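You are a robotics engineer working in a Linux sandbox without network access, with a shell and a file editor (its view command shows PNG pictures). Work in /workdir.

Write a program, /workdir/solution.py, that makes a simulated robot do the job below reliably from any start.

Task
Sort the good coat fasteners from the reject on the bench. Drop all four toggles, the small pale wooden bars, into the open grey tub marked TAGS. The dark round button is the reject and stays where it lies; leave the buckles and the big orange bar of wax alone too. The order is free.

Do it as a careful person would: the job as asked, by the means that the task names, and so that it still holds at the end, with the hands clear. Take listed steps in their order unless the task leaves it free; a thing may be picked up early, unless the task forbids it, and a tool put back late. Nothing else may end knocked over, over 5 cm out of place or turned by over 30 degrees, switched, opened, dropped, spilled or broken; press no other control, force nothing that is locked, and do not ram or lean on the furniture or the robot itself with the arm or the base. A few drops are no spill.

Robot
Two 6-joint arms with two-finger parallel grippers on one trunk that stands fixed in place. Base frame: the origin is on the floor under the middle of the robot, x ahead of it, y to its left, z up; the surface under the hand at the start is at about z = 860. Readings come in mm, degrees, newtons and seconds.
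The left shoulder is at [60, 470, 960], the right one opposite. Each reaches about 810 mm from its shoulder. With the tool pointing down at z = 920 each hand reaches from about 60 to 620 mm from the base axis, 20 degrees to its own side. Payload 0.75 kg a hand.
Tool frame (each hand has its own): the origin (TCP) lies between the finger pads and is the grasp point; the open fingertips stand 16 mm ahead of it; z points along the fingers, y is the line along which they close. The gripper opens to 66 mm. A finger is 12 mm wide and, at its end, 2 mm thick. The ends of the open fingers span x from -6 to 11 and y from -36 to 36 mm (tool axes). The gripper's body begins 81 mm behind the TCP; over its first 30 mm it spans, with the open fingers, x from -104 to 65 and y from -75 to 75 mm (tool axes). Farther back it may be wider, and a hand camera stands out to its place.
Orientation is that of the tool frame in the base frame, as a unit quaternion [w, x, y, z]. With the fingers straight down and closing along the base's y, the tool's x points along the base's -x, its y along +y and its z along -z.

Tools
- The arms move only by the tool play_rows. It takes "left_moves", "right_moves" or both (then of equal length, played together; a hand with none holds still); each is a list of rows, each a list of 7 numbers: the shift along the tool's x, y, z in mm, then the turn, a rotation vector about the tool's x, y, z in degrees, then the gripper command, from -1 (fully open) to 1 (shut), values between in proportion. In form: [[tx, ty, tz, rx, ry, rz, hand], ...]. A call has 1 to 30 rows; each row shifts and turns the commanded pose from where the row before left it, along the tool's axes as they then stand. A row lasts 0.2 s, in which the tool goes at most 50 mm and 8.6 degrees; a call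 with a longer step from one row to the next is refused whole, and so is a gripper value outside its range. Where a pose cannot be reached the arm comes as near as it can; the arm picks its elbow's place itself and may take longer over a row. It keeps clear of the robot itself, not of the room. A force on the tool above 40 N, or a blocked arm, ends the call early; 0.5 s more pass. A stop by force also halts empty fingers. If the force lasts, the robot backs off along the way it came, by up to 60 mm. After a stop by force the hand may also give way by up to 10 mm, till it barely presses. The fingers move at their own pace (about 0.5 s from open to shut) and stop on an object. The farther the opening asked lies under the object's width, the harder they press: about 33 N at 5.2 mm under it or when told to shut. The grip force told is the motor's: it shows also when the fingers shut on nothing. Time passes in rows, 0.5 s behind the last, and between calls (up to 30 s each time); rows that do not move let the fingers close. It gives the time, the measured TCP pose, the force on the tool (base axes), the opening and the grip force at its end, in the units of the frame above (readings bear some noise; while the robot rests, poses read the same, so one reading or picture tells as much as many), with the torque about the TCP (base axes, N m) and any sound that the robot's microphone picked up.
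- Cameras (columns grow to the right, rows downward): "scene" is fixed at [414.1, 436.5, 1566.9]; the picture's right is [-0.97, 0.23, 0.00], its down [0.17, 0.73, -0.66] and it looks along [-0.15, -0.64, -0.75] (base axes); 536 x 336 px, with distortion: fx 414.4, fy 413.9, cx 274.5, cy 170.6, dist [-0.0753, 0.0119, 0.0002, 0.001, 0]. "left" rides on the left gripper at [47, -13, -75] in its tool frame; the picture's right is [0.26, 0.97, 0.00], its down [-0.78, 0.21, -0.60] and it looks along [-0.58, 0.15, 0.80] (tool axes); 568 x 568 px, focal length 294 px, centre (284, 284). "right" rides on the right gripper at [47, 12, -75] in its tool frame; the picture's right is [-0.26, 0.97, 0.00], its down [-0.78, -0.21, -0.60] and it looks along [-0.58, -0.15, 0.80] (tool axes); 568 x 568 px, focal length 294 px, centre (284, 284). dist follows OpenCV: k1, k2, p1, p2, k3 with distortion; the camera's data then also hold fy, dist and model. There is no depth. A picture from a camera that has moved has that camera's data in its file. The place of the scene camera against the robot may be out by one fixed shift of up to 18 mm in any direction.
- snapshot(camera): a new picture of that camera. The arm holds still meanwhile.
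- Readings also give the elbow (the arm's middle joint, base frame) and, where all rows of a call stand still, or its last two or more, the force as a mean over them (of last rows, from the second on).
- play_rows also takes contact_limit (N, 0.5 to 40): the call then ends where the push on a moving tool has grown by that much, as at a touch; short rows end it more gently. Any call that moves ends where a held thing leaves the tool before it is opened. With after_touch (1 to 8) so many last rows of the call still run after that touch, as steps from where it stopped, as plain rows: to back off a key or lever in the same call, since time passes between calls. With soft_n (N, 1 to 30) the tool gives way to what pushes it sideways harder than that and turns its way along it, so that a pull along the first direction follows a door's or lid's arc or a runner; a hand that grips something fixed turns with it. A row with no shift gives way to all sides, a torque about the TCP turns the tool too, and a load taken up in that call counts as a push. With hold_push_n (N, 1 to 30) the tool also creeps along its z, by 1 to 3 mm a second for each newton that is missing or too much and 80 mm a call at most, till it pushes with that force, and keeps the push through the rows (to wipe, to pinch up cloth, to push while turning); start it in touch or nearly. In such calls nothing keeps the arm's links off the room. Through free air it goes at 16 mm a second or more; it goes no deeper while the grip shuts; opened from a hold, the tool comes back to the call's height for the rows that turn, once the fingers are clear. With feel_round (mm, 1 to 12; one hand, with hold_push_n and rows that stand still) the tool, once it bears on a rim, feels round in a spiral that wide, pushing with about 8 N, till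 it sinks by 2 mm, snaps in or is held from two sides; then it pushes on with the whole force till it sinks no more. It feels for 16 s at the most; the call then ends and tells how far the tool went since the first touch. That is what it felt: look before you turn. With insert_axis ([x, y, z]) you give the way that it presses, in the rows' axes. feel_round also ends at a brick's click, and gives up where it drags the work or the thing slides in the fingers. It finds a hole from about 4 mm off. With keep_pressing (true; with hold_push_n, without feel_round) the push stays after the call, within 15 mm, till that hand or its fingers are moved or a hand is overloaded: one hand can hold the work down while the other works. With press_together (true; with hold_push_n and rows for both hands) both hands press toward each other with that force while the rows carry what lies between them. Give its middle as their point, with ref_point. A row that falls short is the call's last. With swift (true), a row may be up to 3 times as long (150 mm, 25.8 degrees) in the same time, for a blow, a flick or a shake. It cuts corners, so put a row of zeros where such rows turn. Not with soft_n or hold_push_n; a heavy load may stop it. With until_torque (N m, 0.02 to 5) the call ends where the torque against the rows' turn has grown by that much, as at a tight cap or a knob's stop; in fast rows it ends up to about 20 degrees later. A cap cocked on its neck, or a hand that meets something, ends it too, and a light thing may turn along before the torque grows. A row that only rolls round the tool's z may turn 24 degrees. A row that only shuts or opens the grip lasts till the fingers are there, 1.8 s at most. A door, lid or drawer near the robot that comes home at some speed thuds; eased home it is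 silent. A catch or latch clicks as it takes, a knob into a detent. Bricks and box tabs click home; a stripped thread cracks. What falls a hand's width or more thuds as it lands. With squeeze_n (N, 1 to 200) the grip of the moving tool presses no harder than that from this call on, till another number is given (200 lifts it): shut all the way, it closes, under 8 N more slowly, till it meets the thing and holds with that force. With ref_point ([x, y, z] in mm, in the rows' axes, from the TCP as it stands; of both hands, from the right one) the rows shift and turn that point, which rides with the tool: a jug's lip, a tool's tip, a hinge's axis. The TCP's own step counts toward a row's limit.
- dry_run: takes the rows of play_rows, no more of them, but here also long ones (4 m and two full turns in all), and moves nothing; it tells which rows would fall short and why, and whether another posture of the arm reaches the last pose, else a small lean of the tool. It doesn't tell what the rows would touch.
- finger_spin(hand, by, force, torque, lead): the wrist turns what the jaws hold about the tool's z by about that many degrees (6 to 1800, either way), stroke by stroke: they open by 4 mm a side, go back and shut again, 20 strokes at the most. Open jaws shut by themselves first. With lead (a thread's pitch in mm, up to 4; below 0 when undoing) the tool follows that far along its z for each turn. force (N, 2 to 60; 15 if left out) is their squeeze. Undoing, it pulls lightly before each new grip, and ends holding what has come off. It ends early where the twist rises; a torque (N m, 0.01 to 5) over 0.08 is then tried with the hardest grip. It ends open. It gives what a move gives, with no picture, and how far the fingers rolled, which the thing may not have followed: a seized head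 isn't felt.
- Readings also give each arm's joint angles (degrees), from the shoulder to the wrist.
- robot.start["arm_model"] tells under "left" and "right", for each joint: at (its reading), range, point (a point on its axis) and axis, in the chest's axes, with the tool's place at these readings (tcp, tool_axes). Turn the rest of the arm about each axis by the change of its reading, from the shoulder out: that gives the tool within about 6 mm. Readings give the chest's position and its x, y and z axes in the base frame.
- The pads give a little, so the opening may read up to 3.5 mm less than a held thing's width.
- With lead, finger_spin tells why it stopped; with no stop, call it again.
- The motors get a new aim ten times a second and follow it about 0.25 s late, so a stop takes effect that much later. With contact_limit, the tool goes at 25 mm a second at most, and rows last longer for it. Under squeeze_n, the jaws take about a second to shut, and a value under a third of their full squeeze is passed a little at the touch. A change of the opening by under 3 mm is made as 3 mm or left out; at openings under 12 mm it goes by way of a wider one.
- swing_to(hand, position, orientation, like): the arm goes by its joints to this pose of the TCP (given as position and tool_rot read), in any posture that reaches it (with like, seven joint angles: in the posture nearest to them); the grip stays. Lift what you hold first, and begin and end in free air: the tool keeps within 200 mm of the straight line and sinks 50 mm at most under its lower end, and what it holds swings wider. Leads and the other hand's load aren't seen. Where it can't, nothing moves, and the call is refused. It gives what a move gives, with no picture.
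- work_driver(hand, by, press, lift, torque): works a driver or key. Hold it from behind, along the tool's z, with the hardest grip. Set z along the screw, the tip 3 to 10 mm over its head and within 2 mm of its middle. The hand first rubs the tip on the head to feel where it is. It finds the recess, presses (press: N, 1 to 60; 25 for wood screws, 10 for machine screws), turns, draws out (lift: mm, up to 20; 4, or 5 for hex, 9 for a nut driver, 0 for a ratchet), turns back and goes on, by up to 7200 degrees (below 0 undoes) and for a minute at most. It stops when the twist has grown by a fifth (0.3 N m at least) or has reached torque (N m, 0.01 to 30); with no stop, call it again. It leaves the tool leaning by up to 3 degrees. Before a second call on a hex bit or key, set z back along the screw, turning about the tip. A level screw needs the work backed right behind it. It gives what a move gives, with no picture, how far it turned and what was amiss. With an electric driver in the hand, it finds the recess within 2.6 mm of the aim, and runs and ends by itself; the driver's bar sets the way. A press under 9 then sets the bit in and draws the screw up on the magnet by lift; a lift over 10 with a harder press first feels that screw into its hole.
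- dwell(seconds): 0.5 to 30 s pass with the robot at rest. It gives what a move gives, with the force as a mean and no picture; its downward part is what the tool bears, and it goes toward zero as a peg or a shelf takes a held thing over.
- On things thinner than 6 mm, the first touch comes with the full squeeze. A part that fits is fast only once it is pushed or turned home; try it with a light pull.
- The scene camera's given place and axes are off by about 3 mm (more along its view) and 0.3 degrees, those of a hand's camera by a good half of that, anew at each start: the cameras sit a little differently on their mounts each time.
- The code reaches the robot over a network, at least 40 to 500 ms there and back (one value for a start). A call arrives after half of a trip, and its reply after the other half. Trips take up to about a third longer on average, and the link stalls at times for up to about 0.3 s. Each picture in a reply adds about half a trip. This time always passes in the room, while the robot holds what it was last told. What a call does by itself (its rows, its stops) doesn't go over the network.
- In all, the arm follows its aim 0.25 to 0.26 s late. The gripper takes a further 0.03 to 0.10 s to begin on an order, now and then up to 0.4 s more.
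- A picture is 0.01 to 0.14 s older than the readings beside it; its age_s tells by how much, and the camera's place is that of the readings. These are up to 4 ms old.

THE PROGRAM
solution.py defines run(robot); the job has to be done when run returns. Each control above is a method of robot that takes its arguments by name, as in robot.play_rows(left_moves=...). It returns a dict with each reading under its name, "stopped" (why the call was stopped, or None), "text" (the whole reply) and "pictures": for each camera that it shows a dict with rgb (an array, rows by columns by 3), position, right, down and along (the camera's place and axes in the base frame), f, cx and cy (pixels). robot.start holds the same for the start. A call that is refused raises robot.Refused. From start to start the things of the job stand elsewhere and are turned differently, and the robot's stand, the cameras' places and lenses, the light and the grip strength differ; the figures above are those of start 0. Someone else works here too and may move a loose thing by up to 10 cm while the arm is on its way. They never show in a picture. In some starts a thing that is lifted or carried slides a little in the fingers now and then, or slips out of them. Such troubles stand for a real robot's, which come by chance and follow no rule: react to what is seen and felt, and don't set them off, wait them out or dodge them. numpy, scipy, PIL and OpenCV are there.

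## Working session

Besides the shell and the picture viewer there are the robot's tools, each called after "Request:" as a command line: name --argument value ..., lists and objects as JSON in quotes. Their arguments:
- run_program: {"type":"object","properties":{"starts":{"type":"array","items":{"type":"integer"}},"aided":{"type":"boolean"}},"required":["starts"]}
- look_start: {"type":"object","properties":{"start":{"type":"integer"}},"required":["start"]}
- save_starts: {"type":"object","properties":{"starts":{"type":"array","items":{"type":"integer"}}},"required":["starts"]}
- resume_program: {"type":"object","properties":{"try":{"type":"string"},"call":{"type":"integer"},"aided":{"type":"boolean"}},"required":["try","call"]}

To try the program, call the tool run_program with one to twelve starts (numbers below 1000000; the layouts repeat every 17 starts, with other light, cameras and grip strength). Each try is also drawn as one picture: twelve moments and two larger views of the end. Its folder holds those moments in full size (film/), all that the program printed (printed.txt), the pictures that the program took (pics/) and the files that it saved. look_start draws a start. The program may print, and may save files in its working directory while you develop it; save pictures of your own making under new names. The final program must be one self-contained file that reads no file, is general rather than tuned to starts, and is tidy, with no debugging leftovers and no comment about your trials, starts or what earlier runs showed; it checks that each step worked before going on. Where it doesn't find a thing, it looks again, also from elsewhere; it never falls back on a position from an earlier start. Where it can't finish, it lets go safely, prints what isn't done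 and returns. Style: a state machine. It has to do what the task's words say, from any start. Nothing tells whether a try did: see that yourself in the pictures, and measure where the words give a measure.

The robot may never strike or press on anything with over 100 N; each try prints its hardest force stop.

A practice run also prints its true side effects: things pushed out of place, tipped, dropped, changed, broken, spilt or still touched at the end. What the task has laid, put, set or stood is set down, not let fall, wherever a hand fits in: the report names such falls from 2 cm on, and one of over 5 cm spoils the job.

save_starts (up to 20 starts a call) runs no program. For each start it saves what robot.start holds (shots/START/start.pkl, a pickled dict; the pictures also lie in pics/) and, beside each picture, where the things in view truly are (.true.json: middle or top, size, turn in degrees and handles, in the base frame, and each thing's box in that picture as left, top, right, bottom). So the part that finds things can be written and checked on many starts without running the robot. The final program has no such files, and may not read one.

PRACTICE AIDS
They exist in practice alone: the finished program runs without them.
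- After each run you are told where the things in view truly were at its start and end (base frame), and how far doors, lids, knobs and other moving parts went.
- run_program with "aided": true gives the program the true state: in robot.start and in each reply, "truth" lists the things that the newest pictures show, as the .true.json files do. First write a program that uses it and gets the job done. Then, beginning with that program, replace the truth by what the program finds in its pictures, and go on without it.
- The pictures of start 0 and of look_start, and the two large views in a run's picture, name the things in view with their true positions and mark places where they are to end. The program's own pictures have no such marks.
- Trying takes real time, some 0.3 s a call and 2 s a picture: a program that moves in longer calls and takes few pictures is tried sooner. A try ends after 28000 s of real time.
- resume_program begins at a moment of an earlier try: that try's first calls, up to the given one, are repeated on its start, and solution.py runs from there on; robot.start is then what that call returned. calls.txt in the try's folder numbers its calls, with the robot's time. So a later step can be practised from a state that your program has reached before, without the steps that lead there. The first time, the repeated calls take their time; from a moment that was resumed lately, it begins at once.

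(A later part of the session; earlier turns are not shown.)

Request:
run_program --starts '[38,27,28,31,33]'

```text
start 38: the program ran to its end; ended at 459 s after 237 calls; force stops 0; side effects: none; picture: runs/008_start38/film.png
truly, at the start (base frame, mm): toggle middle [278.0, -131.0, 865.0], turned 59.0 degrees; tag tub middle [363.0, 10.0, 890.0], turned 12.0 degrees; toggle middle [226.0, -43.0, 865.0], turned 131.0 degrees; toggle middle [325.0, 226.0, 865.0], turned 120.0 degrees; toggle middle [362.0, 112.0, 865.0], turned -92.0 degrees; shoe polisher start key middle [458.0, -110.0, 1020.0], slid to -0.0 (shut 0.0, open 2.0); shoe polisher stop key middle [458.0, -170.0, 1020.0], slid to -0.0 (shut 0.0, open 2.0); coat button middle [320.0, -227.0, 863.0], turned -90.0 degrees; belt buckle middle [271.0, 320.0, 864.0], turned -90.0 degrees; bar of shoe wax middle [300.0, -357.0, 875.0], turned -6.0 degrees; shoe polisher brush middle [540.0, -320.0, 995.0], turned to 0.0 degrees (shut 0.0, open 360.0); ultrasonic cleaner power switch middle [406.0, 405.0, 907.0], slid to -0.0 (shut 0.0, open 16.0); belt buckle middle [271.0, 430.0, 864.0], turned -90.0 degrees
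truly, at the end (base frame, mm): toggle middle [395.0, 31.0, 869.0], turned 17.0 degrees; tag tub middle [363.0, 10.0, 890.0], turned 12.0 degrees; toggle middle [348.0, 22.0, 869.0], turned -81.0 degrees; toggle middle [351.0, -18.0, 869.0], turned 98.0 degrees; toggle middle [378.0, -9.0, 869.0], turned -80.0 degrees; bar of shoe wax middle [300.0, -357.0, 875.0], turned -6.0 degrees; shoe polisher stop key middle [458.0, -170.0, 1020.0], slid to -0.0 (shut 0.0, open 2.0); belt buckle middle [271.0, 320.0, 864.0], turned -90.0 degrees; ultrasonic cleaner power switch middle [406.0, 405.0, 907.0], slid to -0.0 (shut 0.0, open 16.0); coat button middle [320.0, -227.0, 863.0], turned -90.0 degrees; belt buckle middle [271.0, 430.0, 864.0], turned -90.0 degrees; ultrasonic cleaner timer dial middle [405.0, 470.0, 907.0], turned to 0.0 degrees (shut 0.0, open 70.0); shoe polisher brush middle [540.0, -320.0, 995.0], turned to 0.0 degrees (shut 0.0, open 360.0); shoe polisher start key middle [458.0, -110.0, 1020.0], slid to -0.0 (shut 0.0, open 2.0); ultrasonic cleaner lid middle [525.0, 500.0, 977.0], turned to -0.0 degrees (shut 0.0, open 100.0); leather shoe middle [380.0, -568.0, 906.0], turned -90.0 degrees
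truly, parts that move: shoe polisher start key slides from 0 (shut) to 2 (open) mm: -0 at the start, -0 to -0 on the way, -0 at the end; shoe polisher stop key slides from 0 (shut) to 2 (open) mm: -0 at the start, -0 to -0 on the way, -0 at the end; shoe polisher brush turns from 0 (shut) to 360 (open) degrees: 0 at the start, 0 to 0 on the way, 0 at the end; ultrasonic cleaner power switch slides from 0 (shut) to 16 (open) mm: -0 at the start, -0 to -0 on the way, -0 at the end; shoe care bench brushes drawer slides from 0 (shut) to 300 (open) mm: 0 at the start, 0 to 0 on the way, 0 at the end; ultrasonic cleaner lid turns from 0 (shut) to 100 (open) degrees: -0 at the start, -0 to -0 on the way, -0 at the end; ultrasonic cleaner timer dial turns from 0 (shut) to 70 (open) degrees: 0 at the start, 0 to 0 on the way, 0 at the end; ultrasonic cleaner start key slides from 0 (shut) to 2 (open) mm: -0 at the start, -0 to -0 on the way, -0 at the end
GRASP: the toggle is not where it was
All four toggles are in the tub.
surv(4) appr(r [223, -41] o38 c0 l0) gras(z33.8 w38.0) reco() surv(4) appr(l [317, 227] o38 c2 l0) gras(z0.0 w10.8) carr(h17 l9) insp(1) appr(r [275, -128] o38 c3 l0) gras(z-0.4 w10.9) carr(h17 l20) insp(2) appr(l [354, 114] o38 c7 l7) gras(z0.5 w10.9) carr(h17 l9) insp(3) appr(l [249, 17] o38 c39 l37) gras(z-2.0 w10.8) carr(h17 l0) insp(4) fini() t=459.2

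start 27: the program ran to its end; ended at 314 s after 179 calls; force stops 0; side effects: none; picture: runs/008_start27/film.png
truly, at the start (base frame, mm): toggle middle [453.0, -196.0, 865.0], turned -76.0 degrees; tag tub middle [396.0, -93.0, 890.0], turned -177.0 degrees; toggle middle [350.0, -199.0, 865.0], turned -68.0 degrees; toggle middle [432.0, 24.0, 865.0], turned -15.0 degrees; toggle middle [420.0, 110.0, 865.0], turned -29.0 degrees; shoe polisher stop key middle [558.0, -220.0, 1020.0], slid to -0.0 (shut 0.0, open 2.0); shoe polisher start key middle [558.0, -160.0, 1020.0], slid to -0.0 (shut 0.0, open 2.0); coat button middle [420.0, -297.0, 863.0], turned -90.0 degrees; belt buckle middle [371.0, 270.0, 864.0], turned -90.0 degrees; bar of shoe wax middle [400.0, -427.0, 875.0], turned -6.0 degrees; shoe polisher brush middle [640.0, -370.0, 995.0], turned to 0.0 degrees (shut 0.0, open 360.0); belt buckle middle [371.0, 380.0, 864.0], turned -90.0 degrees; ultrasonic cleaner power switch middle [506.0, 355.0, 907.0], slid to -0.0 (shut 0.0, open 16.0)
truly, at the end (base frame, mm): toggle middle [361.0, -91.0, 869.0], turned -1.0 degrees; tag tub middle [396.0, -93.0, 890.0], turned -177.0 degrees; toggle middle [409.0, -94.0, 869.0], turned -53.0 degrees; toggle middle [431.0, -93.0, 869.0], turned 107.0 degrees; toggle middle [388.0, -117.0, 870.0], turned -126.0 degrees; belt buckle middle [371.0, 270.0, 864.0], turned -90.0 degrees; belt buckle middle [371.0, 380.0, 864.0], turned -90.0 degrees; coat button middle [420.0, -297.0, 863.0], turned -90.0 degrees; bar of shoe wax middle [400.0, -427.0, 875.0], turned -6.0 degrees; ultrasonic cleaner power switch middle [506.0, 355.0, 907.0], slid to -0.0 (shut 0.0, open 16.0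); ultrasonic cleaner timer dial middle [505.0, 420.0, 907.0], turned to 0.0 degrees (shut 0.0, open 70.0); shoe polisher start key middle [558.0, -160.0, 1020.0], slid to -0.0 (shut 0.0, open 2.0); ultrasonic cleaner start key middle [514.0, 510.0, 893.0], slid to -0.0 (shut 0.0, open 2.0); shoe polisher brush middle [640.0, -370.0, 995.0], turned to 0.0 degrees (shut 0.0, open 360.0); ultrasonic cleaner lid middle [625.0, 450.0, 977.0], turned to -0.0 degrees (shut 0.0, open 100.0)
truly, parts that move: shoe polisher stop key slides from 0 (shut) to 2 (open) mm: -0 at the start, -0 to -0 on the way, -0 at the end; shoe polisher start key slides from 0 (shut) to 2 (open) mm: -0 at the start, -0 to -0 on the way, -0 at the end; shoe polisher brush turns from 0 (shut) to 360 (open) degrees: 0 at the start, 0 to 0 on the way, 0 at the end; ultrasonic cleaner power switch slides from 0 (shut) to 16 (open) mm: -0 at the start, -0 to -0 on the way, -0 at the end; ultrasonic cleaner timer dial turns from 0 (shut) to 70 (open) degrees: 0 at the start, 0 to 0 on the way, 0 at the end; ultrasonic cleaner lid turns from 0 (shut) to 100 (open) degrees: -0 at the start, -0 to -0 on the way, -0 at the end; ultrasonic cleaner start key slides from 0 (shut) to 2 (open) mm: -0 at the start, -0 to -0 on the way, -0 at the end; shoe care bench brushes drawer slides from 0 (shut) to 300 (open) mm: 0 at the start, 0 to 0 on the way, 0 at the end
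All four toggles are in the tub.
surv(4) appr(r [345, -198] o38 c7 l7) gras(z-0.5 w10.9) carr(h17 l0) insp(1) appr(r [446, -196] o38 c8 l0) gras(z-1.9 w10.9) carr(h17 l0) insp(2) appr(l [414, 111] o38 c3 l0) gras(z0.9 w10.9) carr(h30 l29) insp(3) appr(l [426, 25] o38 c14 l15) gras(z-0.4 w10.9) carr(h30 l29) insp(4) fini() t=313.5

start 28: the program ran to its end; ended at 295 s after 184 calls; force stops 0; side effects: none; picture: runs/008_start28/film.png
truly, at the start (base frame, mm): toggle middle [472.0, -161.0, 865.0], turned -56.0 degrees; tag tub middle [461.0, -53.0, 890.0], turned 90.0 degrees; toggle middle [315.0, -42.0, 865.0], turned 122.0 degrees; toggle middle [306.0, 173.0, 865.0], turned 89.0 degrees; toggle middle [357.0, 109.0, 865.0], turned -36.0 degrees; coat button middle [358.0, -230.0, 863.0], turned -90.0 degrees; shoe polisher start key middle [558.0, -160.0, 1020.0], slid to -0.0 (shut 0.0, open 2.0); shoe polisher stop key middle [558.0, -220.0, 1020.0], slid to -0.0 (shut 0.0, open 2.0); bar of shoe wax middle [338.0, -360.0, 875.0], turned -6.0 degrees; belt buckle middle [371.0, 270.0, 864.0], turned -90.0 degrees; belt buckle middle [371.0, 380.0, 864.0], turned -90.0 degrees; shoe polisher brush middle [640.0, -370.0, 995.0], turned to 0.0 degrees (shut 0.0, open 360.0); ultrasonic cleaner timer dial middle [505.0, 420.0, 907.0], turned to 0.0 degrees (shut 0.0, open 70.0)
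truly, at the end (base frame, mm): toggle middle [465.0, -16.0, 869.0], turned -7.0 degrees; tag tub middle [461.0, -53.0, 890.0], turned 90.0 degrees; toggle middle [465.0, -64.0, 869.0], turned 175.0 degrees; toggle middle [501.0, -44.0, 869.0], turned 100.0 degrees; toggle middle [469.0, -93.0, 870.0], turned -74.0 degrees; bar of shoe wax middle [338.0, -360.0, 875.0], turned -6.0 degrees; belt buckle middle [371.0, 270.0, 864.0], turned -90.0 degrees; belt buckle middle [371.0, 380.0, 864.0], turned -90.0 degrees; coat button middle [358.0, -230.0, 863.0], turned -90.0 degrees; shoe polisher stop key middle [558.0, -220.0, 1020.0], slid to -0.0 (shut 0.0, open 2.0); ultrasonic cleaner timer dial middle [505.0, 420.0, 907.0], turned to 0.0 degrees (shut 0.0, open 70.0); shoe polisher start key middle [558.0, -160.0, 1020.0], slid to -0.0 (shut 0.0, open 2.0); shoe polisher brush middle [640.0, -370.0, 995.0], turned to 0.0 degrees (shut 0.0, open 360.0); ultrasonic cleaner lid middle [625.0, 450.0, 977.0], turned to -0.0 degrees (shut 0.0, open 100.0); leather shoe middle [480.0, -618.0, 906.0], turned -90.0 degrees
truly, parts that move: shoe polisher start key slides from 0 (shut) to 2 (open) mm: -0 at the start, -0 to -0 on the way, -0 at the end; shoe polisher stop key slides from 0 (shut) to 2 (open) mm: -0 at the start, -0 to -0 on the way, -0 at the end; shoe polisher brush turns from 0 (shut) to 360 (open) degrees: 0 at the start, 0 to 0 on the way, 0 at the end; ultrasonic cleaner timer dial turns from 0 (shut) to 70 (open) degrees: 0 at the start, 0 to 0 on the way, 0 at the end; ultrasonic cleaner lid turns from 0 (shut) to 100 (open) degrees: -0 at the start, -0 to -0 on the way, -0 at the end; ultrasonic cleaner power switch slides from 0 (shut) to 16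 (open) mm: -0 at the start, -0 to -0 on the way, -0 at the end; ultrasonic cleaner start key slides from 0 (shut) to 2 (open) mm: -0 at the start, -0 to -0 on the way, -0 at the end; shoe care bench brushes drawer slides from 0 (shut) to 300 (open) mm: 0 at the start, 0 to 0 on the way, 0 at the end
All four toggles are in the tub.
surv(4) appr(r [316, -41] o38 c0 l0) gras(z-2.0 w10.9) carr(h17 l9) insp(1) appr(l [307, 175] o38 c0 l0) gras(z-1.3 w10.9) carr(h30 l29) insp(2) appr(l [358, 111] o38 c4 l0) gras(z-2.3 w10.9) carr(h30 l30) insp(3) appr(r [471, -163] o38 c67 l11) gras(z-3.2 w10.9) carr(h17 l20) insp(4) fini() t=294.8

start 31: the program ran to its end; ended at 319 s after 186 calls; force stops 0; side effects: none; picture: runs/008_start31/film.png
truly, at the start (base frame, mm): toggle middle [359.0, -2.0, 865.0], turned -60.0 degrees; tag tub middle [447.0, 91.0, 890.0], turned 179.0 degrees; toggle middle [310.0, 59.0, 865.0], turned -165.0 degrees; toggle middle [387.0, 240.0, 865.0], turned 153.0 degrees; toggle middle [267.0, 205.0, 865.0], turned 80.0 degrees; shoe polisher start key middle [508.0, -110.0, 1020.0], slid to -0.0 (shut 0.0, open 2.0); ultrasonic cleaner power switch middle [455.0, 405.0, 907.0], slid to -0.0 (shut 0.0, open 16.0); coat button middle [370.0, -84.0, 863.0], turned -90.0 degrees; shoe polisher stop key middle [508.0, -170.0, 1020.0], slid to -0.0 (shut 0.0, open 2.0); ultrasonic cleaner timer dial middle [455.0, 470.0, 907.0], turned to 0.0 degrees (shut 0.0, open 70.0); belt buckle middle [321.0, 320.0, 864.0], turned -90.0 degrees; belt buckle middle [321.0, 430.0, 864.0], turned -90.0 degrees; bar of shoe wax middle [350.0, -214.0, 875.0], turned -6.0 degrees; ultrasonic cleaner lid middle [575.0, 500.0, 977.0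], turned to -0.0 degrees (shut 0.0, open 100.0); shoe polisher brush middle [590.0, -320.0, 995.0], turned to 0.0 degrees (shut 0.0, open 360.0)
truly, at the end (base frame, mm): toggle middle [464.0, 119.0, 869.0], turned 83.0 degrees; tag tub middle [447.0, 91.0, 890.0], turned 179.0 degrees; toggle middle [415.0, 97.0, 874.0], turned -149.0 degrees; toggle middle [483.0, 88.0, 869.0], turned -175.0 degrees; toggle middle [435.0, 88.0, 869.0], turned 79.0 degrees; belt buckle middle [321.0, 320.0, 864.0], turned -90.0 degrees; bar of shoe wax middle [350.0, -214.0, 875.0], turned -6.0 degrees; belt buckle middle [321.0, 430.0, 864.0], turned -90.0 degrees; ultrasonic cleaner power switch middle [455.0, 405.0, 907.0], slid to -0.0 (shut 0.0, open 16.0); shoe polisher stop key middle [508.0, -170.0, 1020.0], slid to -0.0 (shut 0.0, open 2.0); ultrasonic cleaner timer dial middle [455.0, 470.0, 907.0], turned to 0.0 degrees (shut 0.0, open 70.0); shoe polisher start key middle [508.0, -110.0, 1020.0], slid to -0.0 (shut 0.0, open 2.0); shoe polisher brush middle [590.0, -320.0, 995.0], turned to 0.0 degrees (shut 0.0, open 360.0); coat button middle [370.0, -84.0, 863.0], turned -90.0 degrees; leather shoe middle [430.0, -568.0, 906.0], turned -90.0 degrees; ultrasonic cleaner lid middle [575.0, 500.0, 977.0], turned to -0.0 degrees (shut 0.0, open 100.0)
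truly, parts that move: shoe polisher start key slides from 0 (shut) to 2 (open) mm: -0 at the start, -0 to -0 on the way, -0 at the end; ultrasonic cleaner power switch slides from 0 (shut) to 16 (open) mm: -0 at the start, -0 to -0 on the way, -0 at the end; shoe polisher stop key slides from 0 (shut) to 2 (open) mm: -0 at the start, -0 to -0 on the way, -0 at the end; ultrasonic cleaner timer dial turns from 0 (shut) to 70 (open) degrees: 0 at the start, 0 to 0 on the way, 0 at the end; ultrasonic cleaner lid turns from 0 (shut) to 100 (open) degrees: -0 at the start, -0 to -0 on the way, -0 at the end; shoe polisher brush turns from 0 (shut) to 360 (open) degrees: 0 at the start, 0 to 0 on the way, 0 at the end; shoe care bench brushes drawer slides from 0 (shut) to 300 (open) mm: 0 at the start, 0 to 0 on the way, 0 at the end; ultrasonic cleaner start key slides from 0 (shut) to 2 (open) mm: -0 at the start, -0 to -0 on the way, -0 at the end
All four toggles are in the tub.
surv(4) appr(l [264, 206] o38 c0 l0) gras(z-2.0 w10.9) carr(h17 l0) insp(1) appr(l [383, 241] o38 c2 l0) gras(z-2.3 w10.9) carr(h17 l9) insp(2) appr(l [306, 60] o38 c3 l0) gras(z-1.9 w10.9) carr(h30 l0) insp(3) appr(r [355, -1] o38 c19 l22) gras(z-0.9 w11.0) carr(h30 l39) insp(4) fini() t=318.4

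start 33: the program ran to its end; ended at 308 s after 188 calls; force stops 0; side effects: none; picture: runs/008_start33/film.png
truly, at the start (base frame, mm): toggle middle [456.0, -69.0, 865.0], turned -35.0 degrees; tag tub middle [471.0, 84.0, 890.0], turned -36.0 degrees; toggle middle [376.0, -118.0, 865.0], turned 133.0 degrees; toggle middle [484.0, 209.0, 865.0], turned -174.0 degrees; toggle middle [311.0, 57.0, 865.0], turned 77.0 degrees; belt buckle middle [371.0, 270.0, 864.0], turned -90.0 degrees; coat button middle [366.0, -230.0, 863.0], turned -90.0 degrees; shoe polisher start key middle [558.0, -160.0, 1020.0], slid to -0.0 (shut 0.0, open 2.0); shoe polisher stop key middle [558.0, -220.0, 1020.0], slid to -0.0 (shut 0.0, open 2.0); belt buckle middle [371.0, 380.0, 864.0], turned -90.0 degrees; ultrasonic cleaner power switch middle [506.0, 355.0, 907.0], slid to -0.0 (shut 0.0, open 16.0); bar of shoe wax middle [346.0, -360.0, 875.0], turned -6.0 degrees; ultrasonic cleaner timer dial middle [505.0, 420.0, 907.0], turned to 0.0 degrees (shut 0.0, open 70.0); ultrasonic cleaner lid middle [625.0, 450.0, 977.0], turned to -0.0 degrees (shut 0.0, open 100.0)
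truly, at the end (base frame, mm): toggle middle [442.0, 76.0, 874.0], turned -102.0 degrees; tag tub middle [472.0, 83.0, 890.0], turned -36.0 degrees; toggle middle [480.0, 104.0, 874.0], turned -119.0 degrees; toggle middle [498.0, 63.0, 869.0], turned 121.0 degrees; toggle middle [462.0, 85.0, 869.0], turned 122.0 degrees; bar of shoe wax middle [346.0, -360.0, 875.0], turned -6.0 degrees; belt buckle middle [371.0, 270.0, 864.0], turned -90.0 degrees; belt buckle middle [371.0, 380.0, 864.0], turned -90.0 degrees; coat button middle [366.0, -230.0, 863.0], turned -90.0 degrees; ultrasonic cleaner power switch middle [506.0, 355.0, 907.0], slid to -0.0 (shut 0.0, open 16.0); shoe polisher stop key middle [558.0, -220.0, 1020.0], slid to -0.0 (shut 0.0, open 2.0); ultrasonic cleaner timer dial middle [505.0, 420.0, 907.0], turned to 0.0 degrees (shut 0.0, open 70.0); shoe polisher start key middle [558.0, -160.0, 1020.0], slid to -0.0 (shut 0.0, open 2.0); ultrasonic cleaner start key middle [513.0, 510.0, 893.0], slid to -0.0 (shut 0.0, open 2.0); shoe polisher brush middle [640.0, -370.0, 995.0], turned to 0.0 degrees (shut 0.0, open 360.0); ultrasonic cleaner lid middle [625.0, 450.0, 977.0], turned to -0.0 degrees (shut 0.0, open 100.0)
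truly, parts that move: shoe polisher start key slides from 0 (shut) to 2 (open) mm: -0 at the start, -0 to -0 on the way, -0 at the end; shoe polisher stop key slides from 0 (shut) to 2 (open) mm: -0 at the start, -0 to -0 on the way, -0 at the end; ultrasonic cleaner power switch slides from 0 (shut) to 16 (open) mm: -0 at the start, -0 to -0 on the way, -0 at the end; ultrasonic cleaner timer dial turns from 0 (shut) to 70 (open) degrees: 0 at the start, 0 to 0 on the way, 0 at the end; ultrasonic cleaner lid turns from 0 (shut) to 100 (open) degrees: -0 at the start, -0 to -0 on the way, -0 at the end; shoe polisher brush turns from 0 (shut) to 360 (open) degrees: 0 at the start, 0 to 0 on the way, 0 at the end; ultrasonic cleaner start key slides from 0 (shut) to 2 (open) mm: -0 at the start, -0 to -0 on the way, -0 at the end; shoe care bench wax drawer slides from 0 (shut) to 300 (open) mm: 0 at the start, 0 to 0 on the way, 0 at the end
All four toggles are in the tub.
surv(4) appr(l [316, 59] o38 c0 l0) gras(z-0.8 w11.1) carr(h17 l9) insp(1) appr(l [487, 212] o38 c23 l7) gras(z-1.8 w11.1) carr(h17 l20) insp(2) appr(l [383, -117] o38 c30 l29) gras(z0.7 w11.1) carr(h17 l9) insp(3) appr(l [462, -67] o38 c50 l29) gras(z0.1 w11.1) carr(h30 l10) insp(4) fini() t=307.7
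```

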